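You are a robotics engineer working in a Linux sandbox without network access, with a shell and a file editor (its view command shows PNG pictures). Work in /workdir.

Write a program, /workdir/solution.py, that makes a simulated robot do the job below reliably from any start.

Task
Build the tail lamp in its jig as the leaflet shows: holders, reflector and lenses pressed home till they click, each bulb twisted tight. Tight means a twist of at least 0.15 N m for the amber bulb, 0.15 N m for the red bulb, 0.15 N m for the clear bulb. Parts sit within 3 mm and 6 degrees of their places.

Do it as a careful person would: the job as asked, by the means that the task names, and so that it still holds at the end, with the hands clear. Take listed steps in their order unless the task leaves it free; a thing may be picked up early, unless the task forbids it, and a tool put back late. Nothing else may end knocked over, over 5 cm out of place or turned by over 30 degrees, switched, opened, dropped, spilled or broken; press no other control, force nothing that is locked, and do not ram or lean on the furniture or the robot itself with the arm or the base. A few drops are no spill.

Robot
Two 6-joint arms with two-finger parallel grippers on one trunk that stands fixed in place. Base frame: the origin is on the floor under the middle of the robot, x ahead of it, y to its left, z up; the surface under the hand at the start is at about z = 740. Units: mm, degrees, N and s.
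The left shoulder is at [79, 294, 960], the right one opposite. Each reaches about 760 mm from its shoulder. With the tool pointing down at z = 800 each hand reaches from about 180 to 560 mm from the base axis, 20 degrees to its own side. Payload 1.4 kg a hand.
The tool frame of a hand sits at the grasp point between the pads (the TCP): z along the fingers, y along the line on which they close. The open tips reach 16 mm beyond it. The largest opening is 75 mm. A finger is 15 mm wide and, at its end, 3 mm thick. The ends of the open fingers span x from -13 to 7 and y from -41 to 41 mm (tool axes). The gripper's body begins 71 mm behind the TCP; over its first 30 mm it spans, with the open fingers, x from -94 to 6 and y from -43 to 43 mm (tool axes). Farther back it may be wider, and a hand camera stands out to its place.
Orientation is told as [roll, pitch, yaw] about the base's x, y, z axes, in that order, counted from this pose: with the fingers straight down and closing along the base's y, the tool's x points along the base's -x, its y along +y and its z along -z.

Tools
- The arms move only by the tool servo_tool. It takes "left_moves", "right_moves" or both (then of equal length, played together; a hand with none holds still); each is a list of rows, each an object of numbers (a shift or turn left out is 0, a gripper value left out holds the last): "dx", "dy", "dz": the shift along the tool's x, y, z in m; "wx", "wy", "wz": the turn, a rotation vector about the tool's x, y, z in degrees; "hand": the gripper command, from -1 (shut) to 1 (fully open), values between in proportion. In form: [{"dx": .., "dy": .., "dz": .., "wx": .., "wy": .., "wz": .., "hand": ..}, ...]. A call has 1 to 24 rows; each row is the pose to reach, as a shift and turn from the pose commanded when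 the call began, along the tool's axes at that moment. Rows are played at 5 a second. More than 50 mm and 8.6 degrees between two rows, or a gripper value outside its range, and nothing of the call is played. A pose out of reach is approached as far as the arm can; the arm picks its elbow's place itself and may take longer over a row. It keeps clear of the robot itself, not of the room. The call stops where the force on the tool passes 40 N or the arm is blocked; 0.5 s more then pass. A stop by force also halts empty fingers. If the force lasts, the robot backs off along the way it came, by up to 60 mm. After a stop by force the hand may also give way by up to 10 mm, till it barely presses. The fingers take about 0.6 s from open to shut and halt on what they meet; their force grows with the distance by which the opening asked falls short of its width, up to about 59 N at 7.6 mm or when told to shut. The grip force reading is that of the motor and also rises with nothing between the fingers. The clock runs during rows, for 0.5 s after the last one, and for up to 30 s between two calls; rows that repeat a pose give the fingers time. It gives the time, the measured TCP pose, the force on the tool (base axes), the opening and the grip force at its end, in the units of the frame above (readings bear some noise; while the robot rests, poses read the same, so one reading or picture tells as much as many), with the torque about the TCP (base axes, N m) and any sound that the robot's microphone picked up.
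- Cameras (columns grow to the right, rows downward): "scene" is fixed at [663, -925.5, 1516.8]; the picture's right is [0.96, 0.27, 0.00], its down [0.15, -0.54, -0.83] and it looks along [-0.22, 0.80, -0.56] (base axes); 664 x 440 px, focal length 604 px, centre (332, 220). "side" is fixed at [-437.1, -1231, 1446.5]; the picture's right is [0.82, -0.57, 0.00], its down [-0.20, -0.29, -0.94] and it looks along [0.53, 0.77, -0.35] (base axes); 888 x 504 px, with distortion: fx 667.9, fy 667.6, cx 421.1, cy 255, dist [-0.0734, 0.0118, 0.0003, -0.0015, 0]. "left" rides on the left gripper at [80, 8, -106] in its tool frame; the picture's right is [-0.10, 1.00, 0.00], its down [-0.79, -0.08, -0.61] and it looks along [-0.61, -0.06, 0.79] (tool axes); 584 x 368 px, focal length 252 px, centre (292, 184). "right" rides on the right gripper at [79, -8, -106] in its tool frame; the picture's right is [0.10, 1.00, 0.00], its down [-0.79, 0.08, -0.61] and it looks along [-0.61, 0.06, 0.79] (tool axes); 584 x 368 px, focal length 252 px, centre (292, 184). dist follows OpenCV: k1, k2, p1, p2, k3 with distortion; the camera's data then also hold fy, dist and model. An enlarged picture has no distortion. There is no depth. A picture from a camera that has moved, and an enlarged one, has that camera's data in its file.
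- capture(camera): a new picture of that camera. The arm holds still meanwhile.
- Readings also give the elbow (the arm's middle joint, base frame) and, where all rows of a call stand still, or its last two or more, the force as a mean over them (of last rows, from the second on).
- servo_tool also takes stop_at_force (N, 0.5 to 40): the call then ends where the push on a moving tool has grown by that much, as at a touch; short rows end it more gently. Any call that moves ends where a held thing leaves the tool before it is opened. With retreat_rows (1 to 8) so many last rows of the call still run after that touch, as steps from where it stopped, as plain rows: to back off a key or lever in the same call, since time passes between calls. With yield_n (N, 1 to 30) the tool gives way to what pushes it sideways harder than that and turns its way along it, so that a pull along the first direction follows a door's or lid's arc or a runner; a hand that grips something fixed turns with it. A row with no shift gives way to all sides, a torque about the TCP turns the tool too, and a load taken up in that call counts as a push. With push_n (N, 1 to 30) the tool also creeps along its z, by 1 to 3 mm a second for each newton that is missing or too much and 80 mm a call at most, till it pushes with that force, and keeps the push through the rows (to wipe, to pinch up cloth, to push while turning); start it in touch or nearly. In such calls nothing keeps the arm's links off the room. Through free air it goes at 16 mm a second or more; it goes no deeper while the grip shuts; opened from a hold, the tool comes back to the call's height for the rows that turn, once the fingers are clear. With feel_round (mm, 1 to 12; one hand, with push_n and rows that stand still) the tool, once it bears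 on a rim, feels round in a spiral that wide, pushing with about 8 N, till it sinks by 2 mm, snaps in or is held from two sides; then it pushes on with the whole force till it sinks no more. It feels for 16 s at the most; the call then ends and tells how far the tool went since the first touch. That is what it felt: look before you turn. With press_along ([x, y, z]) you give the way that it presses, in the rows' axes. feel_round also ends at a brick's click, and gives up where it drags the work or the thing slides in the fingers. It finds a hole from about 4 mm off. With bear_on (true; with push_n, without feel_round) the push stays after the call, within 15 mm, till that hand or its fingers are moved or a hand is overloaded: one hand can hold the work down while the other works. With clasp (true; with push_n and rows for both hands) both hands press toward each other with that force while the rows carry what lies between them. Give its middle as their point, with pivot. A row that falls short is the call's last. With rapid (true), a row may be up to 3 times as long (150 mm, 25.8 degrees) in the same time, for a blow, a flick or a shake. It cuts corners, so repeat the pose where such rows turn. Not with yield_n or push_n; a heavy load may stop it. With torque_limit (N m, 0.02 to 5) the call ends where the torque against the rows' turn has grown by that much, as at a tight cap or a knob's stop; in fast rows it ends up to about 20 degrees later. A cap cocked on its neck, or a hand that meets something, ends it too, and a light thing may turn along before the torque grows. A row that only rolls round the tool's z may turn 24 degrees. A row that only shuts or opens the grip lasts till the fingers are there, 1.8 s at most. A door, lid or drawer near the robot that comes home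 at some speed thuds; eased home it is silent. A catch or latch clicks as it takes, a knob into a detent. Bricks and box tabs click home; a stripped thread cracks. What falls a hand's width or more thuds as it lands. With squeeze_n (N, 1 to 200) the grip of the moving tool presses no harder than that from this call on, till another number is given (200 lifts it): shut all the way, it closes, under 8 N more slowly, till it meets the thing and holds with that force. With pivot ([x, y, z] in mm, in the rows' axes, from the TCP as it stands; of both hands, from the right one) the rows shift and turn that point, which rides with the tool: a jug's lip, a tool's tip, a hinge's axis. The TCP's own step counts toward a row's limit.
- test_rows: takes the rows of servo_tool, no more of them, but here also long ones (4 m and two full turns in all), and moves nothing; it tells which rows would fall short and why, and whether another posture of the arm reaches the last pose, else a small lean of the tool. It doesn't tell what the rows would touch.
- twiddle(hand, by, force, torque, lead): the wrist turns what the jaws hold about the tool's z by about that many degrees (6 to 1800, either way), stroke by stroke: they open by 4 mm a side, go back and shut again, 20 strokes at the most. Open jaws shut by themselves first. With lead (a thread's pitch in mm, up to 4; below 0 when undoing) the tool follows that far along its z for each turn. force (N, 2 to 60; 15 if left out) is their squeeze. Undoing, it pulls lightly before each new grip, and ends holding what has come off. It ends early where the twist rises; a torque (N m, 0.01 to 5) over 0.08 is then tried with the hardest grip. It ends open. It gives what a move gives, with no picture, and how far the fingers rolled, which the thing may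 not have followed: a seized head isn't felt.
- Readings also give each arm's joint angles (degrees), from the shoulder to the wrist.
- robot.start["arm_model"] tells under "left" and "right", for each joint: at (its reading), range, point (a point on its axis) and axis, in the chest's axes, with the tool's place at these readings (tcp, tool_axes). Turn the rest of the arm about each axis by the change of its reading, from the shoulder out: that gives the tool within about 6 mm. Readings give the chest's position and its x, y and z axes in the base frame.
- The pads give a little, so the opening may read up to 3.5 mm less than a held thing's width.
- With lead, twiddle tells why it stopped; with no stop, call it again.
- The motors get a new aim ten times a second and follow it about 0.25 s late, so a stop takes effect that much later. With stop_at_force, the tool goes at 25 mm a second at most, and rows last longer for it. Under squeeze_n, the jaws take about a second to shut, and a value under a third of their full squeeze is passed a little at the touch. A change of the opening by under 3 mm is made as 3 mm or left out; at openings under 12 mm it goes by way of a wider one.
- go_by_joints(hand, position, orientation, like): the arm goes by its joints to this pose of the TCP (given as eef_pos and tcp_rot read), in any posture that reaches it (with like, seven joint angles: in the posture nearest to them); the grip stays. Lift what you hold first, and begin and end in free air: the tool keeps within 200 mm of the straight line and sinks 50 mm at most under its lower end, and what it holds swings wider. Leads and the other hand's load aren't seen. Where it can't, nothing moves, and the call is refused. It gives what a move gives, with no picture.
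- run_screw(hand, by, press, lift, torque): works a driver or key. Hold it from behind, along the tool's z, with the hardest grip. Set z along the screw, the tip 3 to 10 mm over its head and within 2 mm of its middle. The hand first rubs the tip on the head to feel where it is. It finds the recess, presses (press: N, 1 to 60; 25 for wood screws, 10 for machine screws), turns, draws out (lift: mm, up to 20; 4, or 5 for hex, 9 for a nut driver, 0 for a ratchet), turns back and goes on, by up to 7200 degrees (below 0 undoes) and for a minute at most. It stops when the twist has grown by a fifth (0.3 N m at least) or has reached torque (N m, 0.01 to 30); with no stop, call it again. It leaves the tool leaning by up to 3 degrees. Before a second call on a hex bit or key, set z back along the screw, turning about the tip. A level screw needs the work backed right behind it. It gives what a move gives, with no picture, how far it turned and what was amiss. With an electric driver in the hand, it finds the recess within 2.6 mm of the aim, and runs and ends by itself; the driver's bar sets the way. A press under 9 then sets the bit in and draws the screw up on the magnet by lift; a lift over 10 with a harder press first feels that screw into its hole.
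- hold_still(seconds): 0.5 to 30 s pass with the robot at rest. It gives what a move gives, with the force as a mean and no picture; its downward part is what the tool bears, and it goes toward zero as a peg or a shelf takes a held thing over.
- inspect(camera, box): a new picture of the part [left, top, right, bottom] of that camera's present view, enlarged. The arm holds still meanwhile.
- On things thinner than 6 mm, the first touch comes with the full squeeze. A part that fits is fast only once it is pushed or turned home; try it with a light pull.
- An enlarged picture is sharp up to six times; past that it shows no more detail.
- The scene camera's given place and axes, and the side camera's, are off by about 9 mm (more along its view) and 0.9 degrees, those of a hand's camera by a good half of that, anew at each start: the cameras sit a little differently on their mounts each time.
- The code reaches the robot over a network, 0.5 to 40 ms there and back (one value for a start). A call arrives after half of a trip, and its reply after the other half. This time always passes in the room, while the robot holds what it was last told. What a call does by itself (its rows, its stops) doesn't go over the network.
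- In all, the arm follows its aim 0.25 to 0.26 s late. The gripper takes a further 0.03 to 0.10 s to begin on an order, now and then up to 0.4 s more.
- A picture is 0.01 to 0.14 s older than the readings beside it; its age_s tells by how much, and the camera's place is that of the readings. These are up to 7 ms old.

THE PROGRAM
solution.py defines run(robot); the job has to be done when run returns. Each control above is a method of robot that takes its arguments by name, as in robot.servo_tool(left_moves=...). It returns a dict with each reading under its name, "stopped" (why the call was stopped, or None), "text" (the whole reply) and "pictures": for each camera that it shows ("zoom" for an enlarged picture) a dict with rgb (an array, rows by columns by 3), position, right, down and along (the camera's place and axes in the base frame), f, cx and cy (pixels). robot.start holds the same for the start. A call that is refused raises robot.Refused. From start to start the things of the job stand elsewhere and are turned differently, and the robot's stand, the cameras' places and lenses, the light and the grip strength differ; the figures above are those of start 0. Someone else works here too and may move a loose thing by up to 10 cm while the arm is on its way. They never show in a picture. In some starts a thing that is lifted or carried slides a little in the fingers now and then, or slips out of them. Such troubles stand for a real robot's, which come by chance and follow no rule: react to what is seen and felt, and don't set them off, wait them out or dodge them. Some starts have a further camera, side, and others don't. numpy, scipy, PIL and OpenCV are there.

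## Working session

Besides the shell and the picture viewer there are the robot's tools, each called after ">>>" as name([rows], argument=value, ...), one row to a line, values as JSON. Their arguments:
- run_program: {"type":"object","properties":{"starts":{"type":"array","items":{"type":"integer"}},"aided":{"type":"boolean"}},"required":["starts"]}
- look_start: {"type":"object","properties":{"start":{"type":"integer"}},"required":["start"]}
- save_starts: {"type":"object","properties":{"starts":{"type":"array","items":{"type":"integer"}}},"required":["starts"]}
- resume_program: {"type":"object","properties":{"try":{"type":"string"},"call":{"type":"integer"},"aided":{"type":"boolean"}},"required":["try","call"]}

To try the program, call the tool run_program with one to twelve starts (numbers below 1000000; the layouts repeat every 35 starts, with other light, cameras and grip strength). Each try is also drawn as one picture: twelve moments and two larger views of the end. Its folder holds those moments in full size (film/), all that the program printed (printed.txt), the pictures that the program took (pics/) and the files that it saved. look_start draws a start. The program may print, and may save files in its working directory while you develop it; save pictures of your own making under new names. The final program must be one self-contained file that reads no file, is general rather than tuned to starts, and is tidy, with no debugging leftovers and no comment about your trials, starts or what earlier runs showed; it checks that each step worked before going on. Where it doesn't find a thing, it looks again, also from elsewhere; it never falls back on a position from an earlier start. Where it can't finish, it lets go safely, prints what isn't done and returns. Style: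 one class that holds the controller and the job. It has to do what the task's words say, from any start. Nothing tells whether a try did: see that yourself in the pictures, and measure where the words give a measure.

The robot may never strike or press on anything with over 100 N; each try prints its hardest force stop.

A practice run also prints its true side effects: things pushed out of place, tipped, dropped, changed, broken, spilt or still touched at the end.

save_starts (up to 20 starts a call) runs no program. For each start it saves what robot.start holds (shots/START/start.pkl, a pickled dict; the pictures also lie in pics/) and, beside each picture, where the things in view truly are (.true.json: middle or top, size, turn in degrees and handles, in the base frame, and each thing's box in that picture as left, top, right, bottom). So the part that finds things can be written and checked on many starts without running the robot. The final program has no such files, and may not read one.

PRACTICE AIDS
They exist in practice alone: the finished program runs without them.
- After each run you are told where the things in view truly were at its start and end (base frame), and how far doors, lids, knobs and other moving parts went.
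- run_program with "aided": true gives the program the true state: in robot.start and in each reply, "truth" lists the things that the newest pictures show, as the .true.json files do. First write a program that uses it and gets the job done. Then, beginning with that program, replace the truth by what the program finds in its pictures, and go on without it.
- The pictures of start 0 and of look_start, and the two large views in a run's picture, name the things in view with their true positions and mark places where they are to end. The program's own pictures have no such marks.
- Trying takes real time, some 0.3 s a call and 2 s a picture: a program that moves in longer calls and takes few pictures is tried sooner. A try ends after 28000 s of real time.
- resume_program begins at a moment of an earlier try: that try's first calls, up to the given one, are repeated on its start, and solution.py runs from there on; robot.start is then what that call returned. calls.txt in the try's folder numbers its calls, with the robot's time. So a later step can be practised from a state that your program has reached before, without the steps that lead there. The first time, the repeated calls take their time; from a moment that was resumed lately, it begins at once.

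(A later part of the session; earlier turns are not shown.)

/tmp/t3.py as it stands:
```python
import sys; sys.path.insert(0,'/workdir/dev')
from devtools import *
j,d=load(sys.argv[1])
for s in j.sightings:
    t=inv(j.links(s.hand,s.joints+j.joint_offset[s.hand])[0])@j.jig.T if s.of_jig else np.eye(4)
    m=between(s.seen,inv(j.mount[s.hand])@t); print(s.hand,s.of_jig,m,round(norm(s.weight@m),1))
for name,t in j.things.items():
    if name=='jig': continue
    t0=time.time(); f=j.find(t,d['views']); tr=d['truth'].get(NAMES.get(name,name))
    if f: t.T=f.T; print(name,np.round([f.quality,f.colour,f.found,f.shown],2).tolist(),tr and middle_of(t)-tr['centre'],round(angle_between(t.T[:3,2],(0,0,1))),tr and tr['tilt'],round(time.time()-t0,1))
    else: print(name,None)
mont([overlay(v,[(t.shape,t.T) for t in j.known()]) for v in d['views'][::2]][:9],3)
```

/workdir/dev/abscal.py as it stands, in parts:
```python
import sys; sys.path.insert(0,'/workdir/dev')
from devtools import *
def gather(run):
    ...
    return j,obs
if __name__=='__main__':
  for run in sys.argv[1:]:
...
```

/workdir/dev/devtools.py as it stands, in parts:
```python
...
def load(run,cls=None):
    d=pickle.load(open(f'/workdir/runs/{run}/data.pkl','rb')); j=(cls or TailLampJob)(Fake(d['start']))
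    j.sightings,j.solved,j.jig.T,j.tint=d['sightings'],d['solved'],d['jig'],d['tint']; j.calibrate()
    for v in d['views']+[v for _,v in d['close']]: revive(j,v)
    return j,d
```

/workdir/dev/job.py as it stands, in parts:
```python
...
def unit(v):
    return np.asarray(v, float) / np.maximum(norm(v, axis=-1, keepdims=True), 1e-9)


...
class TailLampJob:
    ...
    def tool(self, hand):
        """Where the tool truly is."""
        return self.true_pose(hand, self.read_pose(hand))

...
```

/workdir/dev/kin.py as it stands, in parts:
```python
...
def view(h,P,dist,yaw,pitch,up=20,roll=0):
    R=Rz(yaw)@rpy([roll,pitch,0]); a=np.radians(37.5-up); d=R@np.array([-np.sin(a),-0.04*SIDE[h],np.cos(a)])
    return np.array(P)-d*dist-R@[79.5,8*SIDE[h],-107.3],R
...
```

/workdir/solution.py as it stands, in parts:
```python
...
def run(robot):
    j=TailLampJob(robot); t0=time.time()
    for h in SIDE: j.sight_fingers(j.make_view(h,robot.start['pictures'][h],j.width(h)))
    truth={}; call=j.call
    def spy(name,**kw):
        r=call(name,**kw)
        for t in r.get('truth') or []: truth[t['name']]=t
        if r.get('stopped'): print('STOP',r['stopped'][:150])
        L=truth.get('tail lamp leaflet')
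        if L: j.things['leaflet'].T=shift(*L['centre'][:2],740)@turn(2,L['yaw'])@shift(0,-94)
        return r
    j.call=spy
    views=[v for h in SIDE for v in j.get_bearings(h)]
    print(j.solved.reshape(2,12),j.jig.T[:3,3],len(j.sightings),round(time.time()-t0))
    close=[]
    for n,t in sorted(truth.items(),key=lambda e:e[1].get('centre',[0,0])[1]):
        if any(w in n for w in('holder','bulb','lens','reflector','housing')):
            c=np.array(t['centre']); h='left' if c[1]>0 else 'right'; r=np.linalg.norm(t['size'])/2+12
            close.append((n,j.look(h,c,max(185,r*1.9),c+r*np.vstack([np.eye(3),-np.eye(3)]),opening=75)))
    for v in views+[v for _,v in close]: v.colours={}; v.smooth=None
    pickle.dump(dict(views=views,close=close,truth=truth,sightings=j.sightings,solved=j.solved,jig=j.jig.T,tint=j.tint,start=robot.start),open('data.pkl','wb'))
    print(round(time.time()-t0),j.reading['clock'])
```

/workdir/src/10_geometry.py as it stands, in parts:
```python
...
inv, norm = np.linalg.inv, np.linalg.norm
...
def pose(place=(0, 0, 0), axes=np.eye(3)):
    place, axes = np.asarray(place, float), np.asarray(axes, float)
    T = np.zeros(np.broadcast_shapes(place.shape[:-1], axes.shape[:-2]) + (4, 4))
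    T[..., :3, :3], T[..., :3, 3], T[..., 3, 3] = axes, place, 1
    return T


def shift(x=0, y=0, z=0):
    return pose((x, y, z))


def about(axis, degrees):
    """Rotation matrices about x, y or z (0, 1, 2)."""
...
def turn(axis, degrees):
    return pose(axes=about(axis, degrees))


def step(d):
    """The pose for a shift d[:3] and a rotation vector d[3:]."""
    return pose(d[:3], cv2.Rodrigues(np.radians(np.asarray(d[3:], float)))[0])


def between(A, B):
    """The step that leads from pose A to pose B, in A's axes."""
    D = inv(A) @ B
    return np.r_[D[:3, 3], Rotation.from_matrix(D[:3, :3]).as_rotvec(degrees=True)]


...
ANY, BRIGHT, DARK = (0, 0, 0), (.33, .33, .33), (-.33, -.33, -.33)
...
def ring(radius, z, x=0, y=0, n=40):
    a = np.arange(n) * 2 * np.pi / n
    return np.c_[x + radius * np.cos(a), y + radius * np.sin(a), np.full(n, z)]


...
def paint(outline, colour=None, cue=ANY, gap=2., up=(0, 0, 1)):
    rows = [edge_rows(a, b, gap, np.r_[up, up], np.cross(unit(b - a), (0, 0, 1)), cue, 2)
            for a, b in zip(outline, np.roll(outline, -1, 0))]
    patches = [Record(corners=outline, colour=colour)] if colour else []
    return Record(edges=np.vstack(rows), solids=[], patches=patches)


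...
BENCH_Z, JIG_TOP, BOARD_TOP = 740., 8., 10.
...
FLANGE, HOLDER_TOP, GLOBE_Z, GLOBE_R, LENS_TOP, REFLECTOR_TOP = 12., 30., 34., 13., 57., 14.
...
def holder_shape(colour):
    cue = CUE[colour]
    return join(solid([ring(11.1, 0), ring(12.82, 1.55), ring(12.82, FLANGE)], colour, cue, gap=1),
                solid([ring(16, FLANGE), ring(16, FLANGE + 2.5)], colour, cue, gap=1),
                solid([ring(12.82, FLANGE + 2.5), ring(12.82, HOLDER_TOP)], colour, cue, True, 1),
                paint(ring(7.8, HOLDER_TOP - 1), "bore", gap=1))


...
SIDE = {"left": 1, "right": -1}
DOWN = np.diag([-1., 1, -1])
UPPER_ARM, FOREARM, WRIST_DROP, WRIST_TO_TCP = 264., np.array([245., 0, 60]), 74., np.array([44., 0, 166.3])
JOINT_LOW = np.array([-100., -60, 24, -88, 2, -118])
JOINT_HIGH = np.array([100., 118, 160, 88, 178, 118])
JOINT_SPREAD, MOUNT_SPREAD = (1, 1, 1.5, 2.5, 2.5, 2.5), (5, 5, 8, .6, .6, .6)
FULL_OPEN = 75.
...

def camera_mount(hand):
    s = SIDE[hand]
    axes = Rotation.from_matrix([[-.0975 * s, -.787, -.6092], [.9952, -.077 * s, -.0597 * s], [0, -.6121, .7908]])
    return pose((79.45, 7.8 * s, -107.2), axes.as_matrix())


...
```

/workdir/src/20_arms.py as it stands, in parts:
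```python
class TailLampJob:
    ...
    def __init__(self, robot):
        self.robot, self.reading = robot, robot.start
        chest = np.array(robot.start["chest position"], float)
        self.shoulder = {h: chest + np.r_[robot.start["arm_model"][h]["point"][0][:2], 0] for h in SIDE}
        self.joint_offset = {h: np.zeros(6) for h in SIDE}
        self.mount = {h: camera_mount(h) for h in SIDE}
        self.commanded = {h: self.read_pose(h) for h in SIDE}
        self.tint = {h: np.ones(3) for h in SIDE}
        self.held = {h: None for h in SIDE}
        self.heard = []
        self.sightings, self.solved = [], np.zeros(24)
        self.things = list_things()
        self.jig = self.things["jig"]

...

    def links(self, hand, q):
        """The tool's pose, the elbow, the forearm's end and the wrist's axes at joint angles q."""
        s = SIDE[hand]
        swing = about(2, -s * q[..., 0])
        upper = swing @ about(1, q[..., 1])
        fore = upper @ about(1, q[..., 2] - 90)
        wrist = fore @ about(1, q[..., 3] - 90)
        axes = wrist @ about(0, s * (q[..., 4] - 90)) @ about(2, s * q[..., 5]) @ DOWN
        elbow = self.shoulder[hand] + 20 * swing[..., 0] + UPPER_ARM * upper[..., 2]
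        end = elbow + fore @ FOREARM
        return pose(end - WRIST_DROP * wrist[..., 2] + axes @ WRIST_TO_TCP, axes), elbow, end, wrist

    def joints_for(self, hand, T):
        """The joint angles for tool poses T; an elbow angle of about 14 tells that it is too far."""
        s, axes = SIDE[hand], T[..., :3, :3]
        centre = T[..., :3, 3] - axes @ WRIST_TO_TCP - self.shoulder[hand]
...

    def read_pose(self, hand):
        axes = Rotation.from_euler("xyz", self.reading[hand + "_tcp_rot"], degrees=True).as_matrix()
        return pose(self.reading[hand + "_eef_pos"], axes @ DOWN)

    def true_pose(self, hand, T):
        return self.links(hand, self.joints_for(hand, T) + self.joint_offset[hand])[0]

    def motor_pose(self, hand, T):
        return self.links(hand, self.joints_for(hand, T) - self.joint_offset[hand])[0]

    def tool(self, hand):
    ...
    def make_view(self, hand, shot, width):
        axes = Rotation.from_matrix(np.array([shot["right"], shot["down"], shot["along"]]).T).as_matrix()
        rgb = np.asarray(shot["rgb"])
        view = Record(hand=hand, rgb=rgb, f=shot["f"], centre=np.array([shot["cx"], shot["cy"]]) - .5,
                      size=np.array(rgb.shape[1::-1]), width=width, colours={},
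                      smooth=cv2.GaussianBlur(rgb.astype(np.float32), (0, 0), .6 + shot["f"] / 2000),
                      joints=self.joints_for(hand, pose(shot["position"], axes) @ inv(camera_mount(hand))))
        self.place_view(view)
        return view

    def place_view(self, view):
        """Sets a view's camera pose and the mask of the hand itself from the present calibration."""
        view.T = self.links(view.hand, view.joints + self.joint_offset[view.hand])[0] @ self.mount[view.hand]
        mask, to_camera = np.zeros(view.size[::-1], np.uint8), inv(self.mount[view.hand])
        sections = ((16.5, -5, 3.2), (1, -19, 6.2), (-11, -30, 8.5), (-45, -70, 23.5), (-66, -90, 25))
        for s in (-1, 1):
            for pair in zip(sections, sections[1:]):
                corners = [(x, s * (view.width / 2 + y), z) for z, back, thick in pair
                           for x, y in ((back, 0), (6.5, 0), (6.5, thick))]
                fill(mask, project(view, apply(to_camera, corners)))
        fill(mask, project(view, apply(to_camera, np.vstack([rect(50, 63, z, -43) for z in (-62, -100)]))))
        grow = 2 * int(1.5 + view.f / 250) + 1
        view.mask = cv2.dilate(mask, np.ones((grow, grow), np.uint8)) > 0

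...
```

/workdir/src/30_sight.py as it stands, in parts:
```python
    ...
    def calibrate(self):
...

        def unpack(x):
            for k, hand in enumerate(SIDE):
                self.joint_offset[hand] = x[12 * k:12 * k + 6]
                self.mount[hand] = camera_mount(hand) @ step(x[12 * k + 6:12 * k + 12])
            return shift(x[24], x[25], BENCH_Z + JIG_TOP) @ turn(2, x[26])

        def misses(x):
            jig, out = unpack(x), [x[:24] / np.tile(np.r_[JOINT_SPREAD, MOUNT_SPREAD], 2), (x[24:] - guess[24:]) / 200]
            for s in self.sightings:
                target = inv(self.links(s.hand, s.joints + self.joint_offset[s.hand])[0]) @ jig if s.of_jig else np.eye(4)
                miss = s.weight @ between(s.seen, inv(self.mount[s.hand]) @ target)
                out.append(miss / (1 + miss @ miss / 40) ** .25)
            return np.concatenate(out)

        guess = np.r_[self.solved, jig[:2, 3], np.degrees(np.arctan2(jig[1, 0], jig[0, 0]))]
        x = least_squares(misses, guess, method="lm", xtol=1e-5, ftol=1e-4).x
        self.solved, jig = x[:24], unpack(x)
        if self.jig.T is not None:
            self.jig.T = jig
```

```bash
cd /workdir; python3 - <<'E'
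import re
p='/workdir/src/20_arms.py'; s=open(p).read()
a=s.index('    def links(self'); b=s.index('    def read_pose')
s=s[:a]+'''    def links(self, hand, q):
        """arm_links for the true arm at the motors' angles q."""
        return arm_links(hand, self.shoulder[hand] + self.arm_offset[hand], q + self.joint_offset[hand])

    def joints_for(self, hand, T):
        """The motors' angles that put the tool truly at the poses T."""
        return arm_joints(hand, self.shoulder[hand] + self.arm_offset[hand], T) - self.joint_offset[hand]

    def margin(self, hand, T):
        """How many degrees the joints keep from their ends at the true tool poses T."""
        q = self.joints_for(hand, T)
        inside = np.minimum(q - JOINT_LOW, JOINT_HIGH - q).min(-1)
        return np.minimum(inside, q[..., 2] + self.joint_offset[hand][2] - JOINT_LOW[2] + 4)

'''+s[b:]
s=s.replace('''        return self.links(hand, self.joints_for(hand, T) + self.joint_offset[hand])[0]
''','''        return self.links(hand, arm_joints(hand, self.shoulder[hand], T))[0]
''')
s=s.replace('''        return self.links(hand, self.joints_for(hand, T) - self.joint_offset[hand])[0]
''','''        return arm_links(hand, self.shoulder[hand], self.joints_for(hand, T))[0]
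''')
s=s.replace("joints=self.joints_for(hand, pose(shot","joints=arm_joints(hand, self.shoulder[hand], pose(shot")
s=s.replace("view.joints + self.joint_offset[view.hand])[0]","view.joints)[0]")
s=s.replace("        self.mount = {","        self.arm_offset = {h: np.zeros(3) for h in SIDE}\n        self.mount = {")
s=s.replace("np.zeros(24)","np.zeros(30)")
open(p,'w').write(s)
p='/workdir/src/10_geometry.py'; s=open(p).read()
s=s.replace('''def camera_mount(hand):''','''def arm_links(hand, shoulder, q):
    """The tool's pose, the elbow, the forearm's end and the wrist's axes at joint angles q."""
    s = SIDE[hand]
    swing = about(2, -s * q[..., 0])
    upper = swing @ about(1, q[..., 1])
    fore = upper @ about(1, q[..., 2] - 90)
    wrist = fore @ about(1, q[..., 3] - 90)
    axes = wrist @ about(0, s * (q[..., 4] - 90)) @ about(2, s * q[..., 5]) @ DOWN
    elbow = shoulder + 20 * swing[..., 0] + UPPER_ARM * upper[..., 2]
    end = elbow + fore @ FOREARM
    return pose(end - WRIST_DROP * wrist[..., 2] + axes @ WRIST_TO_TCP, axes), elbow, end, wrist


def arm_joints(hand, shoulder, T):
    """The joint angles for tool poses T; an elbow angle of about 14 tells that it is too far."""
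    s, axes = SIDE[hand], T[..., :3, :3]
    centre = T[..., :3, 3] - axes @ WRIST_TO_TCP - shoulder
    swing = np.degrees(np.arctan2(centre[..., 1], centre[..., 0]))
    M = about(2, -swing) @ axes @ DOWN
    pitch = np.arctan2(M[..., 0, 2], M[..., 2, 2])
    out = norm(centre[..., :2], axis=-1) - 20 + WRIST_DROP * np.sin(pitch)
    up = centre[..., 2] + WRIST_DROP * np.cos(pitch)
    span, fore = np.hypot(out, up), norm(FOREARM)
    lean = np.arccos(np.clip((UPPER_ARM ** 2 + span ** 2 - fore ** 2) / (2 * UPPER_ARM * span), -1, 1))
    bend = np.arccos(np.clip((span ** 2 - UPPER_ARM ** 2 - fore ** 2) / (2 * UPPER_ARM * fore), -1, 1))
    q2 = np.degrees(np.arctan2(out, up) - lean)
    q3 = np.degrees(bend + np.arctan2(FOREARM[2], FOREARM[0]))
    return np.stack([-s * swing, q2, q3, np.degrees(pitch) - q2 - q3 + 180,
                     90 - s * np.degrees(np.arcsin(np.clip(M[..., 1, 2], -1, 1))),
                     s * np.degrees(np.arctan2(M[..., 1, 0], M[..., 1, 1]))], -1)


def camera_mount(hand):''')
s=s.replace("JOINT_SPREAD, MOUNT_SPREAD = (1, 1, 1.5, 2.5, 2.5, 2.5)","JOINT_SPREAD, MOUNT_SPREAD = (.5, 1, 1.2, 3, 2.5, 2.5)")
s=s.replace('''                paint(ring(7.8, HOLDER_TOP - 1), "bore", gap=1))''','''                paint(ring(10, HOLDER_TOP), "brass", gap=1), paint(ring(7.8, HOLDER_TOP), "black", DARK, 1))''')
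open(p,'w').write(s)
p='/workdir/src/30_sight.py'; s=open(p).read()
a=s.index('        def unpack(x):')
s=s[:a]+'''        def unpack(x):
            for hand, part in zip(SIDE, x[:30].reshape(2, 15)):
                self.joint_offset[hand], self.mount[hand] = part[:6], camera_mount(hand) @ step(part[6:12])
                usual = pose(self.shoulder[hand] + (280, -100 * SIDE[hand], -100), DOWN)
                bent = arm_links(hand, self.shoulder[hand], arm_joints(hand, self.shoulder[hand], usual) + part[:6])[0]
                self.arm_offset[hand] = part[12:] + (usual - bent)[:3, 3]
            return shift(x[30], x[31], BENCH_Z + JIG_TOP) @ turn(2, x[32])

        def misses(x):
            jig = unpack(x)
            out = [x[:30] / np.tile(np.r_[JOINT_SPREAD, MOUNT_SPREAD, 6, 6, 6], 2), (x[30:] - guess[30:]) / 200]
            for s in self.sightings:
                target = inv(self.links(s.hand, s.joints)[0]) @ jig if s.of_jig else np.eye(4)
                miss = s.weight @ between(s.seen, inv(self.mount[s.hand]) @ target)
                out.append(miss / (1 + miss @ miss / 40) ** .25)
            return np.concatenate(out)

        guess = np.r_[self.solved, jig[:2, 3], np.degrees(np.arctan2(jig[1, 0], jig[0, 0]))]
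        x = least_squares(misses, guess, method="lm", xtol=1e-5, ftol=1e-4).x
        self.solved, jig = x[:30], unpack(x)
        if self.jig.T is not None:
            self.jig.T = jig
'''
open(p,'w').write(s)
p='/workdir/src/40_room.py'; s=open(p).read()
open(p,'w').write(s)
E
sed -i 's/reshape(2,12)/reshape(2,15)/' solution.py; sed -i "s/d\['solved'\],d\['jig'\]/np.resize(d['solved'],30)*(len(d['solved'])==30),d['jig']/" dev/devtools.py; sed -i 's/s.joints+j.joint_offset\[s.hand\]/s.joints/' /tmp/t3.py; python3 dev/build.py; python3 /tmp/t3.py 008_start17
```

```text
left False [ 0.1  0.9  1.6  0.1  0.8 -0.4] 3.3
right False [-0.5  0.4  1.7 -0.3  0.8  0. ] 3.3
left True [ 0.8  0.6 -0.5  0.4  0.2  0.1] 2.0
left True [ 0.  -0.2  0.7  0.3 -0.1  0. ] 2.1
left True [ 1.  -0.2 -0.1  0.   0.3  0.1] 2.7
left True [-0.4  0.2  0.4  0.8  0.1  0. ] 2.7
left True [-0.8 -0.1 -0.1  0.1  0.4  0.1] 2.9
left True [-0.1 -0.2 -0.7 -0.2  0.2 -0.1] 2.4
right True [ 0.   0.1  2.1  0.6 -0.3 -0.2] 4.1
right True [-0.7 -0.9 -0.4  0.2 -0.4 -0.1] 3.2
right True [-0.7 -0.3  0.2  1.1 -0.3  0.2] 3.4
right True [-0.2 -0.1 -0.2  0.2 -0.3 -0.4] 2.6
right True [ 1.1  0.7 -1.2  0.7 -0.3  0. ] 5.4
right True [ 0.4 -0.1 -0.4  0.5 -0.4 -0.1] 3.1
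right True [ 0.5  0.6  1.  -0.  -0.5 -0.1] 4.0
leaflet [0.16, 0.64, 0.58, 0.3] [-165.4   71.2    0.5] 6 0 0.8
board [0.75, 0.88, 0.85, 0.99] [-2.1  1.9 -0.8] 4 0 0.9
housing [0.75, 0.86, 0.87, 0.98] [ 0.9  4.9 -0.3] 0 0 1.4
amber lens [0.54, 0.6, 0.9, 1.0] [ 5.6  3.8 -1.8] 1 0 0.2
red lens [0.67, 0.67, 1.0, 0.87] [1.2 4.1 0.4] 0 0 0.2
clear lens [0.67, 0.67, 1.0, 0.9] [ 2.3  5.5 -1.1] 0 0 0.2
green holder [0.54, 0.8, 0.68, 0.98] [ 0.2  2.  -2.2] 1 0 0.4
blue holder [0.5, 0.72, 0.7, 1.0] [-4.7  0.9 -2.4] 102 0 0.4
yellow holder [0.68, 0.92, 0.74, 1.0] [ 23.3 -70.    0.8] 179 0 0.4
reflector [0.8, 0.85, 0.95, 1.0] [-2.1  2.2 -6. ] 6 0 0.3
amber bulb [0.6, 0.82, 0.74, 0.69] [ 10.7 -11.5  -3.1] 81 99 0.4
red bulb [0.71, 0.93, 0.92, 0.58] [-4.6  3.6 -3.2] 82 81 0.5
clear bulb [0.6, 0.69, 0.87, 0.96] [-2.9  6.7 -3.1] 85 104 0.4
```

>>> run_program(starts=[0,12,16,21,28,32,13,29], aided=true)

```text
start 0: the program ran to its end; ended at 105 s after 67 calls; force stops 0; side effects: none; picture: runs/009_start0/film.png
truly, at the start (base frame, mm): tail lamp housing middle [278.0, 122.0, 752.0], turned 90.0 degrees; green bulb holder middle [217.0, 132.0, 755.0], turned 96.0 degrees; blue bulb holder middle [359.0, 9.0, 756.0], turned 94.0 degrees; yellow bulb holder middle [436.0, 128.0, 763.0], turned -170.0 degrees; amber bulb middle [259.0, -201.0, 751.0], turned 123.0 degrees; red bulb middle [419.0, 75.0, 759.0], turned 36.0 degrees; clear bulb middle [482.0, -176.0, 761.0], turned -83.0 degrees; red reflector middle [598.0, -161.0, 747.0], turned -116.0 degrees; amber lens middle [361.0, 349.0, 768.0], turned -20.0 degrees; red lens middle [552.0, 135.0, 768.0], turned 80.0 degrees; clear lens middle [543.0, 332.0, 768.0], turned -153.0 degrees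; bulb board middle [406.0, -224.0, 751.0], turned -89.0 degrees; tail lamp leaflet middle [730.0, 116.0, 873.0], turned -97.0 degrees; orange lead middle [277.0, -455.0, 743.0]; white lead middle [366.0, -455.0, 743.0]; green lead middle [454.0, -455.0, 743.0]
truly, at the end (base frame, mm): tail lamp housing middle [278.0, 122.0, 752.0], turned 90.0 degrees; green bulb holder middle [217.0, 132.0, 755.0], turned 96.0 degrees; blue bulb holder middle [359.0, 9.0, 756.0], turned 94.0 degrees; yellow bulb holder middle [436.0, 128.0, 763.0], turned -170.0 degrees; amber bulb middle [259.0, -201.0, 751.0], turned 123.0 degrees; red bulb middle [419.0, 75.0, 759.0], turned 36.0 degrees; clear bulb middle [482.0, -176.0, 761.0], turned -83.0 degrees; red reflector middle [598.0, -161.0, 747.0], turned -116.0 degrees; amber lens middle [361.0, 349.0, 768.0], turned -20.0 degrees; red lens middle [552.0, 135.0, 768.0], turned 80.0 degrees; clear lens middle [543.0, 332.0, 768.0], turned -153.0 degrees; orange lead middle [277.0, -455.0, 743.0]; white lead middle [366.0, -455.0, 743.0]; bulb board middle [406.0, -224.0, 751.0], turned -89.0 degrees; orange plug middle [256.0, -553.0, 747.0], turned -180.0 degrees; orange plug middle [298.0, -553.0, 747.0], turned -180.0 degrees
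[[ 0.3 -0.1 -0.4 -1.3  0.4 -5.8 -4.5  1.2  6.3 -0.1 -0.2  0.2  1.1  1.9 -1.2]
 [ 0.4  1.1 -0.5  0.   2.  -3.5  0.6 -7.3  0.9 -0.4  0.2  0.2 -1.1 -1.9 -0.2]] [446.9 101.5 748. ] 15 74
98 104.6

start 12: the program ran to its end; ended at 105 s after 67 calls; force stops 0; side effects: none; picture: runs/009_start12/film.png
truly, at the start (base frame, mm): tail lamp housing middle [541.0, 90.0, 752.0], turned 92.0 degrees; green bulb holder middle [321.0, -140.0, 755.0], turned 179.0 degrees; blue bulb holder middle [260.0, -117.0, 755.0], turned -31.0 degrees; yellow bulb holder middle [214.0, -243.0, 755.0], turned 88.0 degrees; amber bulb middle [430.0, -402.0, 751.0], turned -118.0 degrees; red bulb middle [278.0, -360.0, 751.0], turned -64.0 degrees; clear bulb middle [517.0, -177.0, 751.0], turned 119.0 degrees; red reflector middle [317.0, -64.0, 747.0], turned -171.0 degrees; amber lens middle [334.0, 351.0, 768.0], turned 124.0 degrees; red lens middle [505.0, 282.0, 768.0], turned 93.0 degrees; clear lens middle [299.0, 64.0, 768.0], turned 61.0 degrees; bulb board middle [354.0, -244.0, 751.0], turned -86.0 degrees; tail lamp leaflet middle [715.0, 15.0, 873.0], turned -86.0 degrees
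truly, at the end (base frame, mm): tail lamp housing middle [541.0, 90.0, 752.0], turned 92.0 degrees; green bulb holder middle [321.0, -140.0, 755.0], turned 179.0 degrees; blue bulb holder middle [260.0, -117.0, 755.0], turned -31.0 degrees; yellow bulb holder middle [214.0, -243.0, 755.0], turned 88.0 degrees; amber bulb middle [430.0, -402.0, 751.0], turned -118.0 degrees; red bulb middle [278.0, -360.0, 751.0], turned -64.0 degrees; clear bulb middle [517.0, -177.0, 751.0], turned 119.0 degrees; red reflector middle [317.0, -64.0, 747.0], turned -171.0 degrees; amber lens middle [334.0, 351.0, 768.0], turned 124.0 degrees; red lens middle [505.0, 282.0, 768.0], turned 93.0 degrees; clear lens middle [299.0, 64.0, 768.0], turned 61.0 degrees; bulb board middle [354.0, -244.0, 751.0], turned -86.0 degrees; orange lead middle [277.0, -555.0, 743.0]; white lead middle [365.0, -555.0, 743.0]; green lead middle [453.0, -555.0, 743.0]; orange plug middle [256.0, -653.0, 747.0], turned -180.0 degrees
[[ -0.2   0.9   0.    1.5   1.9  -2.   -2.1  -4.3  -4.3  -0.1   0.3   0.5  -0.3   4.4   0.4]
 [ -0.2   0.1   1.3  -0.3  -0.5   5.1  -0.6   0.2 -10.8  -0.2  -0.4  -0.4   0.3  -4.4  -1.5]] [449.9  -0.6 748. ] 16 74
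99 105.1

start 16: the program ran to its end; ended at 109 s after 68 calls; force stops 0; side effects: none; picture: runs/009_start16/film.png
truly, at the start (base frame, mm): tail lamp housing middle [522.0, 464.0, 752.0], turned -81.0 degrees; green bulb holder middle [757.0, -39.0, 755.0], turned -127.0 degrees; blue bulb holder middle [548.0, 88.0, 763.0], turned 129.0 degrees; yellow bulb holder middle [432.0, 2.0, 755.0], turned -37.0 degrees; amber bulb middle [486.0, -131.0, 761.0], turned 97.0 degrees; red bulb middle [479.0, -214.0, 751.0], turned 138.0 degrees; clear bulb middle [557.0, -32.0, 751.0], turned -127.0 degrees; red reflector middle [577.0, -270.0, 747.0], turned -85.0 degrees; amber lens middle [621.0, 336.0, 768.0], turned 167.0 degrees; red lens middle [415.0, 365.0, 768.0], turned 70.0 degrees; clear lens middle [411.0, 499.0, 768.0], turned 128.0 degrees; orange lead middle [377.0, -405.0, 743.0]; orange plug middle [356.0, -503.0, 747.0], turned -180.0 degrees; orange plug middle [398.0, -503.0, 747.0], turned 180.0 degrees; white lead middle [465.0, -405.0, 743.0]; white plug middle [444.0, -503.0, 747.0], turned -180.0 degrees
truly, at the end (base frame, mm): tail lamp housing middle [522.0, 464.0, 752.0], turned -81.0 degrees; green bulb holder middle [757.0, -39.0, 755.0], turned -127.0 degrees; blue bulb holder middle [548.0, 88.0, 763.0], turned 129.0 degrees; yellow bulb holder middle [432.0, 2.0, 755.0], turned -37.0 degrees; amber bulb middle [486.0, -131.0, 761.0], turned 97.0 degrees; red bulb middle [479.0, -214.0, 751.0], turned 138.0 degrees; clear bulb middle [557.0, -32.0, 751.0], turned -127.0 degrees; red reflector middle [577.0, -270.0, 747.0], turned -85.0 degrees; amber lens middle [621.0, 336.0, 768.0], turned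 167.0 degrees; red lens middle [415.0, 365.0, 768.0], turned 70.0 degrees; clear lens middle [411.0, 499.0, 768.0], turned 128.0 degrees; orange lead middle [377.0, -405.0, 743.0]; orange plug middle [356.0, -503.0, 747.0], turned -180.0 degrees; orange plug middle [398.0, -503.0, 747.0], turned 180.0 degrees; white lead middle [465.0, -405.0, 743.0]; white plug middle [444.0, -503.0, 747.0], turned -180.0 degrees
[[-0.5  0.2  0.6  0.6 -0.5 -3.  -1.  -3.8  5.7 -0.7  0.2  0.2  0.7  1.5  0.7]
 [-0.4  2.6 -0.3 -3.8  1.4  1.9  1.7 -7.2 -6.2 -0.2  0.1 -0.  -0.7 -1.5  4.5]] [551.9 148.  748. ] 16 68
93 109.0

start 21: the program ran to its end; ended at 107 s after 67 calls; force stops 0; side effects: none; picture: runs/009_start21/film.png
truly, at the start (base frame, mm): tail lamp housing middle [373.0, 367.0, 752.0], turned 59.0 degrees; green bulb holder middle [629.0, -224.0, 755.0], turned 106.0 degrees; blue bulb holder middle [378.0, -190.0, 765.0], turned -99.0 degrees; yellow bulb holder middle [526.0, 147.0, 763.0], turned -72.0 degrees; amber bulb middle [455.0, -245.0, 761.0], turned -86.0 degrees; red bulb middle [618.0, -50.0, 751.0], turned -58.0 degrees; clear bulb middle [329.0, -212.0, 755.0], turned 173.0 degrees; red reflector middle [376.0, -24.0, 747.0], turned -27.0 degrees; amber lens middle [538.0, 307.0, 768.0], turned -52.0 degrees; red lens middle [576.0, 458.0, 768.0], turned 180.0 degrees; clear lens middle [615.0, 160.0, 768.0], turned -91.0 degrees; orange lead middle [327.0, -455.0, 743.0]; orange plug middle [306.0, -553.0, 747.0], turned -180.0 degrees; orange plug middle [348.0, -553.0, 747.0], turned 180.0 degrees; white lead middle [415.0, -455.0, 743.0]; white plug middle [394.0, -553.0, 747.0], turned -180.0 degrees
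truly, at the end (base frame, mm): tail lamp housing middle [373.0, 367.0, 752.0], turned 59.0 degrees; green bulb holder middle [629.0, -224.0, 755.0], turned 106.0 degrees; blue bulb holder middle [378.0, -190.0, 765.0], turned -99.0 degrees; yellow bulb holder middle [526.0, 147.0, 763.0], turned -72.0 degrees; amber bulb middle [455.0, -245.0, 761.0], turned -86.0 degrees; red bulb middle [618.0, -50.0, 751.0], turned -58.0 degrees; clear bulb middle [329.0, -212.0, 755.0], turned 173.0 degrees; red reflector middle [376.0, -24.0, 747.0], turned -27.0 degrees; amber lens middle [538.0, 307.0, 768.0], turned -52.0 degrees; red lens middle [576.0, 458.0, 768.0], turned 180.0 degrees; clear lens middle [615.0, 160.0, 768.0], turned -91.0 degrees; orange lead middle [327.0, -455.0, 743.0]; white lead middle [415.0, -455.0, 743.0]; tail lamp leaflet middle [794.0, 197.0, 873.0], turned -98.0 degrees; orange plug middle [306.0, -553.0, 747.0], turned -180.0 degrees; bulb board middle [435.0, -227.0, 751.0], turned -100.0 degrees
[[ 0.2 -0.4  0.5 -1.7 -0.9 -2.1 -3.1  0.7 -0.5  0.5  0.4  0.3  0.2  3.3 -3.5]
 [ 0.2  1.8 -1.1  2.9  2.6 -0.1  0.2 -3.4  2.7 -0.4 -0.3 -0.1 -0.2 -3.3  3.7]] [499.6 102.4 748. ] 15 78
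101 107.4

start 28: the program ran to its end; ended at 113 s after 67 calls; force stops 0; side effects: none; picture: runs/009_start28/film.png
truly, at the start (base frame, mm): tail lamp housing middle [645.0, -29.0, 752.0], turned 94.0 degrees; green bulb holder middle [489.0, -370.0, 755.0], turned -128.0 degrees; blue bulb holder middle [539.0, 52.0, 763.0], turned 113.0 degrees; yellow bulb holder middle [355.0, -48.0, 755.0], turned 1.0 degrees; amber bulb middle [380.0, -127.0, 751.0], turned -169.0 degrees; red bulb middle [394.0, -194.0, 751.0], turned 176.0 degrees; clear bulb middle [340.0, -159.0, 751.0], turned -53.0 degrees; red reflector middle [625.0, -403.0, 747.0], turned -101.0 degrees; amber lens middle [576.0, 280.0, 768.0], turned 140.0 degrees; red lens middle [692.0, 239.0, 768.0], turned -92.0 degrees; clear lens middle [432.0, 192.0, 768.0], turned -58.0 degrees; bulb board middle [544.0, -246.0, 751.0], turned -82.0 degrees
truly, at the end (base frame, mm): tail lamp housing middle [645.0, -29.0, 752.0], turned 94.0 degrees; green bulb holder middle [489.0, -370.0, 755.0], turned -128.0 degrees; blue bulb holder middle [539.0, 52.0, 763.0], turned 113.0 degrees; yellow bulb holder middle [355.0, -48.0, 755.0], turned 1.0 degrees; amber bulb middle [380.0, -127.0, 751.0], turned -169.0 degrees; red bulb middle [394.0, -194.0, 751.0], turned 176.0 degrees; clear bulb middle [340.0, -159.0, 751.0], turned -53.0 degrees; red reflector middle [625.0, -403.0, 747.0], turned -101.0 degrees; amber lens middle [576.0, 280.0, 768.0], turned 140.0 degrees; red lens middle [692.0, 239.0, 768.0], turned -92.0 degrees; clear lens middle [432.0, 192.0, 768.0], turned -58.0 degrees; orange lead middle [377.0, -555.0, 743.0]; tail lamp leaflet middle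 [808.0, -47.0, 873.0], turned -87.0 degrees; bulb board middle [544.0, -246.0, 751.0], turned -82.0 degrees; white lead middle [465.0, -555.0, 743.0]; orange plug middle [356.0, -653.0, 747.0], turned -180.0 degrees
[[-0.4  1.  -0.3 -2.3 -0.3  1.  -3.8 -1.6 -6.7 -0.2 -0.6 -0.4 -1.   1.3  1. ]
 [-0.4  1.8 -0.7  0.7  0.1  1.3 -1.2  0.2 -4.6 -0.7 -0.1  0.3  1.  -1.3  2.7]] [549.3   0.6 748. ] 15 81
102 112.6

start 32: the program ran to its end; ended at 110 s after 67 calls; force stops 0; side effects: none; picture: runs/009_start32/film.png
truly, at the start (base frame, mm): tail lamp housing middle [389.0, 76.0, 752.0], turned -86.0 degrees; green bulb holder middle [467.0, 94.0, 755.0], turned 15.0 degrees; blue bulb holder middle [459.0, 3.0, 755.0], turned -38.0 degrees; yellow bulb holder middle [549.0, -428.0, 755.0], turned 94.0 degrees; amber bulb middle [341.0, -196.0, 751.0], turned -96.0 degrees; red bulb middle [338.0, -48.0, 751.0], turned 67.0 degrees; clear bulb middle [379.0, -106.0, 751.0], turned 104.0 degrees; red reflector middle [658.0, -162.0, 747.0], turned 165.0 degrees; amber lens middle [640.0, 186.0, 768.0], turned -93.0 degrees; red lens middle [645.0, -31.0, 768.0], turned -158.0 degrees; clear lens middle [413.0, 335.0, 768.0], turned 130.0 degrees; orange lead middle [377.0, -555.0, 743.0]; white lead middle [466.0, -555.0, 743.0]; orange plug middle [356.0, -653.0, 747.0], turned -180.0 degrees; orange plug middle [398.0, -653.0, 747.0], turned -180.0 degrees; white plug middle [444.0, -653.0, 747.0], turned -180.0 degrees
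truly, at the end (base frame, mm): tail lamp housing middle [389.0, 76.0, 752.0], turned -86.0 degrees; green bulb holder middle [467.0, 94.0, 755.0], turned 15.0 degrees; blue bulb holder middle [459.0, 3.0, 755.0], turned -38.0 degrees; yellow bulb holder middle [549.0, -428.0, 755.0], turned 94.0 degrees; amber bulb middle [341.0, -196.0, 751.0], turned -96.0 degrees; red bulb middle [338.0, -48.0, 751.0], turned 67.0 degrees; clear bulb middle [379.0, -106.0, 751.0], turned 104.0 degrees; red reflector middle [658.0, -162.0, 747.0], turned 165.0 degrees; amber lens middle [640.0, 186.0, 768.0], turned -93.0 degrees; red lens middle [645.0, -31.0, 768.0], turned -158.0 degrees; clear lens middle [413.0, 335.0, 768.0], turned 130.0 degrees; orange lead middle [377.0, -555.0, 743.0]; bulb board middle [499.0, -275.0, 751.0], turned -90.0 degrees; white lead middle [466.0, -555.0, 743.0]; orange plug middle [356.0, -653.0, 747.0], turned -180.0 degrees; orange plug middle [398.0, -653.0, 747.0], turned -180.0 degrees
[[ -0.6   1.   -0.4  -2.2  -0.7   0.    1.4   1.   -1.6   0.    0.3   0.3  -1.4   0.9   1.3]
 [ -0.7   1.9  -1.5   1.4  -0.1   2.2   1.3  -4.3 -13.1  -0.5  -0.2   0.1   1.4  -0.9   1.8]] [548.2   0.4 748. ] 16 76
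102 110.4

start 13: the program ran to its end; ended at 108 s after 67 calls; force stops 0; side effects: none; picture: runs/009_start13/film.png
truly, at the start (base frame, mm): tail lamp housing middle [391.0, 165.0, 752.0], turned 118.0 degrees; green bulb holder middle [524.0, 82.0, 763.0], turned 42.0 degrees; blue bulb holder middle [648.0, -144.0, 755.0], turned -26.0 degrees; yellow bulb holder middle [593.0, -34.0, 763.0], turned 14.0 degrees; amber bulb middle [358.0, -209.0, 751.0], turned 163.0 degrees; red bulb middle [458.0, -197.0, 761.0], turned -38.0 degrees; clear bulb middle [573.0, -76.0, 751.0], turned 10.0 degrees; red reflector middle [369.0, -18.0, 747.0], turned 113.0 degrees; amber lens middle [530.0, 340.0, 768.0], turned -151.0 degrees; red lens middle [732.0, 329.0, 768.0], turned 60.0 degrees; clear lens middle [509.0, 486.0, 768.0], turned 45.0 degrees; orange lead middle [377.0, -455.0, 743.0]; orange plug middle [356.0, -553.0, 747.0], turned -180.0 degrees; orange plug middle [398.0, -553.0, 747.0], turned 180.0 degrees; white lead middle [465.0, -455.0, 743.0]; white plug middle [486.0, -553.0, 747.0], turned 180.0 degrees
truly, at the end (base frame, mm): tail lamp housing middle [391.0, 165.0, 752.0], turned 118.0 degrees; green bulb holder middle [524.0, 82.0, 763.0], turned 42.0 degrees; blue bulb holder middle [648.0, -144.0, 755.0], turned -26.0 degrees; yellow bulb holder middle [593.0, -34.0, 763.0], turned 14.0 degrees; amber bulb middle [358.0, -209.0, 751.0], turned 163.0 degrees; red bulb middle [458.0, -197.0, 761.0], turned -38.0 degrees; clear bulb middle [573.0, -76.0, 751.0], turned 10.0 degrees; red reflector middle [369.0, -18.0, 747.0], turned 113.0 degrees; amber lens middle [530.0, 340.0, 768.0], turned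 -151.0 degrees; red lens middle [732.0, 329.0, 768.0], turned 60.0 degrees; clear lens middle [509.0, 486.0, 768.0], turned 45.0 degrees; orange lead middle [377.0, -455.0, 743.0]; orange plug middle [356.0, -553.0, 747.0], turned -180.0 degrees; bulb board middle [468.0, -203.0, 751.0], turned -80.0 degrees; white lead middle [465.0, -455.0, 743.0]; orange plug middle [398.0, -553.0, 747.0], turned 180.0 degrees
[[-0.3  0.8  0.7  1.4  0.9 -2.1 -1.1 -3.  -5.4 -0.4  0.5  0.2 -0.2  4.6  0.5]
 [-0.3  1.4  0.8  0.1  1.  -0.4  2.4  1.1  5.4 -0.1 -0.1 -0.2  0.2 -4.6  1.8]] [552.9  99.6 748. ] 16 75
98 107.7

start 29: the program ran to its end; ended at 107 s after 67 calls; force stops 0; side effects: none; picture: runs/009_start29/film.png
truly, at the start (base frame, mm): tail lamp housing middle [359.0, 186.0, 752.0], turned -110.0 degrees; green bulb holder middle [496.0, 180.0, 763.0], turned -150.0 degrees; blue bulb holder middle [461.0, -286.0, 755.0], turned -150.0 degrees; yellow bulb holder middle [313.0, -38.0, 755.0], turned 33.0 degrees; amber bulb middle [582.0, -14.0, 751.0], turned -115.0 degrees; red bulb middle [473.0, -148.0, 761.0], turned 65.0 degrees; clear bulb middle [341.0, -177.0, 755.0], turned -178.0 degrees; red reflector middle [628.0, -158.0, 747.0], turned 58.0 degrees; amber lens middle [619.0, 185.0, 768.0], turned 118.0 degrees; red lens middle [553.0, 384.0, 768.0], turned -169.0 degrees; clear lens middle [402.0, 512.0, 768.0], turned -6.0 degrees; orange lead middle [327.0, -405.0, 743.0]; orange plug middle [306.0, -503.0, 747.0], turned -180.0 degrees; orange plug middle [348.0, -503.0, 747.0], turned -180.0 degrees; white plug middle [394.0, -503.0, 747.0], turned -180.0 degrees; white lead middle [415.0, -405.0, 743.0]
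truly, at the end (base frame, mm): tail lamp housing middle [359.0, 186.0, 752.0], turned -110.0 degrees; green bulb holder middle [496.0, 180.0, 763.0], turned -150.0 degrees; blue bulb holder middle [461.0, -286.0, 755.0], turned -150.0 degrees; yellow bulb holder middle [313.0, -38.0, 755.0], turned 33.0 degrees; amber bulb middle [582.0, -14.0, 751.0], turned -115.0 degrees; red bulb middle [473.0, -148.0, 761.0], turned 65.0 degrees; clear bulb middle [341.0, -177.0, 755.0], turned -178.0 degrees; red reflector middle [628.0, -158.0, 747.0], turned 58.0 degrees; amber lens middle [619.0, 185.0, 768.0], turned 118.0 degrees; red lens middle [553.0, 384.0, 768.0], turned -169.0 degrees; clear lens middle [402.0, 512.0, 768.0], turned -6.0 degrees; orange lead middle [327.0, -405.0, 743.0]; orange plug middle [306.0, -503.0, 747.0], turned -180.0 degrees; white lead middle [415.0, -405.0, 743.0]; orange plug middle [348.0, -503.0, 747.0], turned -180.0 degrees; white plug middle [394.0, -503.0, 747.0], turned -180.0 degrees
[[-0.9 -0.   1.9  0.6 -3.4  0.4  0.  -1.1  8.1 -0.2  0.3  0.3 -1.2  2.1 -1.6]
 [-1.   0.3  1.1 -2.1 -1.1 -3.8  1.7 -3.7 -3.  -0.8  0.3 -0.2  1.2 -2.1 -3.2]] [503.  148.6 748. ] 16 78
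102 107.1
```

```bash
cd /workdir; cat > dev/abscal2.py <<'E'
import sys,os; sys.path.insert(0,'/workdir/dev')
from abscal import *
RUNS=['008_start4','008_start17']+[f'009_start{n}' for n in(0,12,16,21,28,32,13,29)]
if not os.path.exists('/tmp/obs.pkl'):
    D=[]
    for run in RUNS:
        j,obs=gather(run); D.append((j.shoulder,j.sightings,obs,j.jig.T))
    pickle.dump(D,open('/tmp/obs.pkl','wb'))
D=pickle.load(open('/tmp/obs.pkl','rb'))
def vb(A,B):
    M=inv(A)@B; return np.concatenate([M[...,:3,3],np.degrees(np.stack([M[...,2,1]-M[...,1,2],M[...,0,2]-M[...,2,0],M[...,1,0]-M[...,0,1]],-1))/2],-1)
ARMS=[]
for sh,si,obs,J in D:
    J=shift(*(np.round(J[:2,3]/50)*50),748)@turn(2,-90)
    for h in SIDE:
        o=[s for s in si+obs if s.hand==h and getattr(s,'of_jig',True)]; f=[s for s in si if s.hand==h and not s.of_jig][0]
        ARMS.append(Record(h=h,sh=sh[h],q=np.array([s.joints for s in o]),seen=np.array([s.seen for s in o]),T=np.array([getattr(s,'T',J) for s in o]),W=np.array([s.weight for s in o]),f=f,jig=np.array([not hasattr(s,'T') for s in o])))
G=['fx','fy','fz','frx','fry','frz','s2','s3','s4','s5','scale','jrx','jry','jz','g1','g2','g3','g4','g5','g6']
def res(a,p,g,full=False):
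    T,elbow,end,wrist=arm_links(a.h,a.sh,a.q); rad=unit((end-a.sh)*[1,1,0]); com=T[:,:3,3]-T[:,:3,2]*110
    sag=np.zeros_like(a.q); sag[:,1]=g[6]*(((end-a.sh)*rad).sum(1)-300)/100; sag[:,2]=g[7]*(((com-elbow)*rad).sum(1)-250)/100; sag[:,3]=g[8]*((com-end)*rad).sum(1)/100; sag[:,4]=g[9]*(a.q[:,4]-90)/57
    gain=(a.q-[0,30,80,70,90,0])/57*g[14:20]
    M=camera_mount(a.h)@step(p[6:12]); tool=arm_links(a.h,a.sh+p[12:15],a.q+p[:6]+sag+gain)[0]
    seen=a.seen.copy(); seen[:,:3,3]*=1+g[10]/100; seen[a.jig]=seen[a.jig]@step([0,0,g[13],g[11],g[12],0])
    m=np.einsum('nij,nj->ni',a.W,vb(seen,inv(tool@M)@a.T)); s=SIDE[a.h]
    if full: return vb(seen,inv(tool@M)@a.T),norm(m,axis=1),vb(a.f.seen@step(g[:6]),inv(M))
    return np.r_[(m/(1+(m*m).sum(1)/20)[:,None]**.25).ravel(),a.f.weight@vb(a.f.seen@step(g[:6]),inv(M)),p/np.r_[[3]*6,MOUNT_SPREAD,30,30,30]]
def solve(free):
    g=np.zeros(len(G)); P=np.zeros((len(ARMS),15)); idx=[G.index(k) for k in free]
    for it in range(12):
        H=np.eye(len(idx))*.01; b=-g[idx]*.01; keep=[]; cost=0
        for a,p in zip(ARMS,P):
            r=res(a,p,g); cost+=r@r; A=np.array([(res(a,p+e*1e-3,g)-r)/1e-3 for e in np.eye(15)]).T
            B=np.array([(res(a,p,g+np.eye(len(G))[i]*1e-3)-r)/1e-3 for i in idx]).T.reshape(len(r),len(idx))
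            Ai=np.linalg.pinv(A); Bp=B-A@(Ai@B); H+=Bp.T@Bp; b-=Bp.T@r; keep.append((Ai,r,B))
        dg=np.linalg.solve(H,b) if idx else np.zeros(0); g[idx]+=dg
        for p,(Ai,r,B) in zip(P,keep): p-=Ai@(r+B@dg)
    print(round(cost),{k:(round(float(g[G.index(k)]),2),round(float(s),2)) for k,s in zip(free,np.sqrt(np.diag(inv(H))) if idx else [])})
    return g,P
if __name__=='__main__':
    solve([]); solve(G[:6]); solve(G[:10]); solve(G[:6]+G[10:14]); g,P=solve(G[:14]); solve(G)
    print(P.mean(0),P.std(0),sep='\n')
    R=[res(a,p,g,True) for a,p in zip(ARMS,P)]
    print(np.vstack([r[0][a.jig] for a,r in zip(ARMS,R)]).std(0).round(2).tolist(),np.array([r[2] for r in R]).std(0).round(2).tolist())
    for pt in((280,-100,-100),(280,-100,0),(350,-100,-160),(280,0,-100),(300,-200,-150),(400,-250,-200)):
        E=[]
        for a,p in zip(ARMS,P):
            u=pose(a.sh+np.array(pt)*[1,SIDE[a.h],1],DOWN); E.append((arm_links(a.h,a.sh+p[12:],arm_joints(a.h,a.sh,u)+p[:6])[0]-u)[:3,3])
        print(pt,np.mean(E,0),np.std(E,0))
E
time python3 dev/abscal2.py
```

```text
9545 {}
9092 {'fx': (-1.53, 0.16), 'fy': (0.44, 0.19), 'fz': (4.6, 0.24), 'frx': (0.06, 0.12), 'fry': (0.95, 0.12), 'frz': (-0.03, 0.19)}
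8859 {'fx': (-1.45, 0.16), 'fy': (0.32, 0.19), 'fz': (3.02, 0.34), 'frx': (0.03, 0.12), 'fry': (0.77, 0.12), 'frz': (-0.03, 0.19), 's2': (0.1, 0.02), 's3': (0.36, 0.05), 's4': (0.17, 0.07), 's5': (-0.21, 0.05)}
8392 {'fx': (-0.37, 0.16), 'fy': (0.13, 0.19), 'fz': (3.59, 0.24), 'frx': (0.02, 0.12), 'fry': (0.86, 0.12), 'frz': (-0.02, 0.19), 'scale': (-0.72, 0.03), 'jrx': (0.42, 0.03), 'jry': (0.04, 0.02), 'jz': (-1.86, 0.08)}
8107 {'fx': (-0.31, 0.17), 'fy': (0.02, 0.19), 'fz': (1.42, 0.35), 'frx': (-0.02, 0.12), 'fry': (0.67, 0.12), 'frz': (-0.01, 0.19), 's2': (0.13, 0.02), 's3': (0.11, 0.05), 's4': (0.56, 0.07), 's5': (-0.34, 0.05), 'scale': (-0.74, 0.03), 'jrx': (0.49, 0.04), 'jry': (0.05, 0.02), 'jz': (-1.88, 0.09)}
8004 {'fx': (0.05, 0.17), 'fy': (0.01, 0.19), 'fz': (0.86, 0.36), 'frx': (-0.01, 0.12), 'fry': (0.69, 0.12), 'frz': (-0.02, 0.19), 's2': (0.43, 0.07), 's3': (0.01, 0.05), 's4': (0.22, 0.09), 's5': (-0.23, 7.07), 'scale': (-0.74, 0.03), 'jrx': (0.5, 0.04), 'jry': (0.06, 0.02), 'jz': (-1.94, 0.09), 'g1': (-0.03, 0.03), 'g2': (-0.6, 0.11), 'g3': (-0.03, 0.04), 'g4': (-0.65, 0.08), 'g5': (-0.23, 7.07), 'g6': (-0.08, 0.02)}
[-0.1 -0.2  0.7  0.3  0.2 -0.4 -0.5 -1.9 -1.1 -0.3 -0.   0.   5.   0.3  1.5]
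[0.5 0.3 0.8 2.1 1.5 2.6 2.2 2.5 5.8 0.3 0.4 0.3 9.2 3.1 3. ]
[0.96, 0.72, 0.75, 0.31, 0.22, 0.15] [0.46, 0.49, 0.4, 0.25, 0.19, 0.26]
(280, -100, -100) [ 0.3 -0.3  0.5] [2.1 3.4 1.1]
(280, -100, 0) [ 1.1 -0.3  0.2] [1.5 3.3 1.3]
(350, -100, -160) [ 0.2 -0.1  0.8] [2.1 2.9 0.9]
(280, 0, -100) [-0.3 -0.   0.5] [2.  0.9 1.2]
(300, -200, -150) [ 1.1 -0.4  0.7] [2.4 5.5 0.9]
(400, -250, -200) [ 1.9 -0.2  0.8] [1.8 5.1 0.8]
real	1m5.584s
user	1m4.357s
sys	0m0.844s
```

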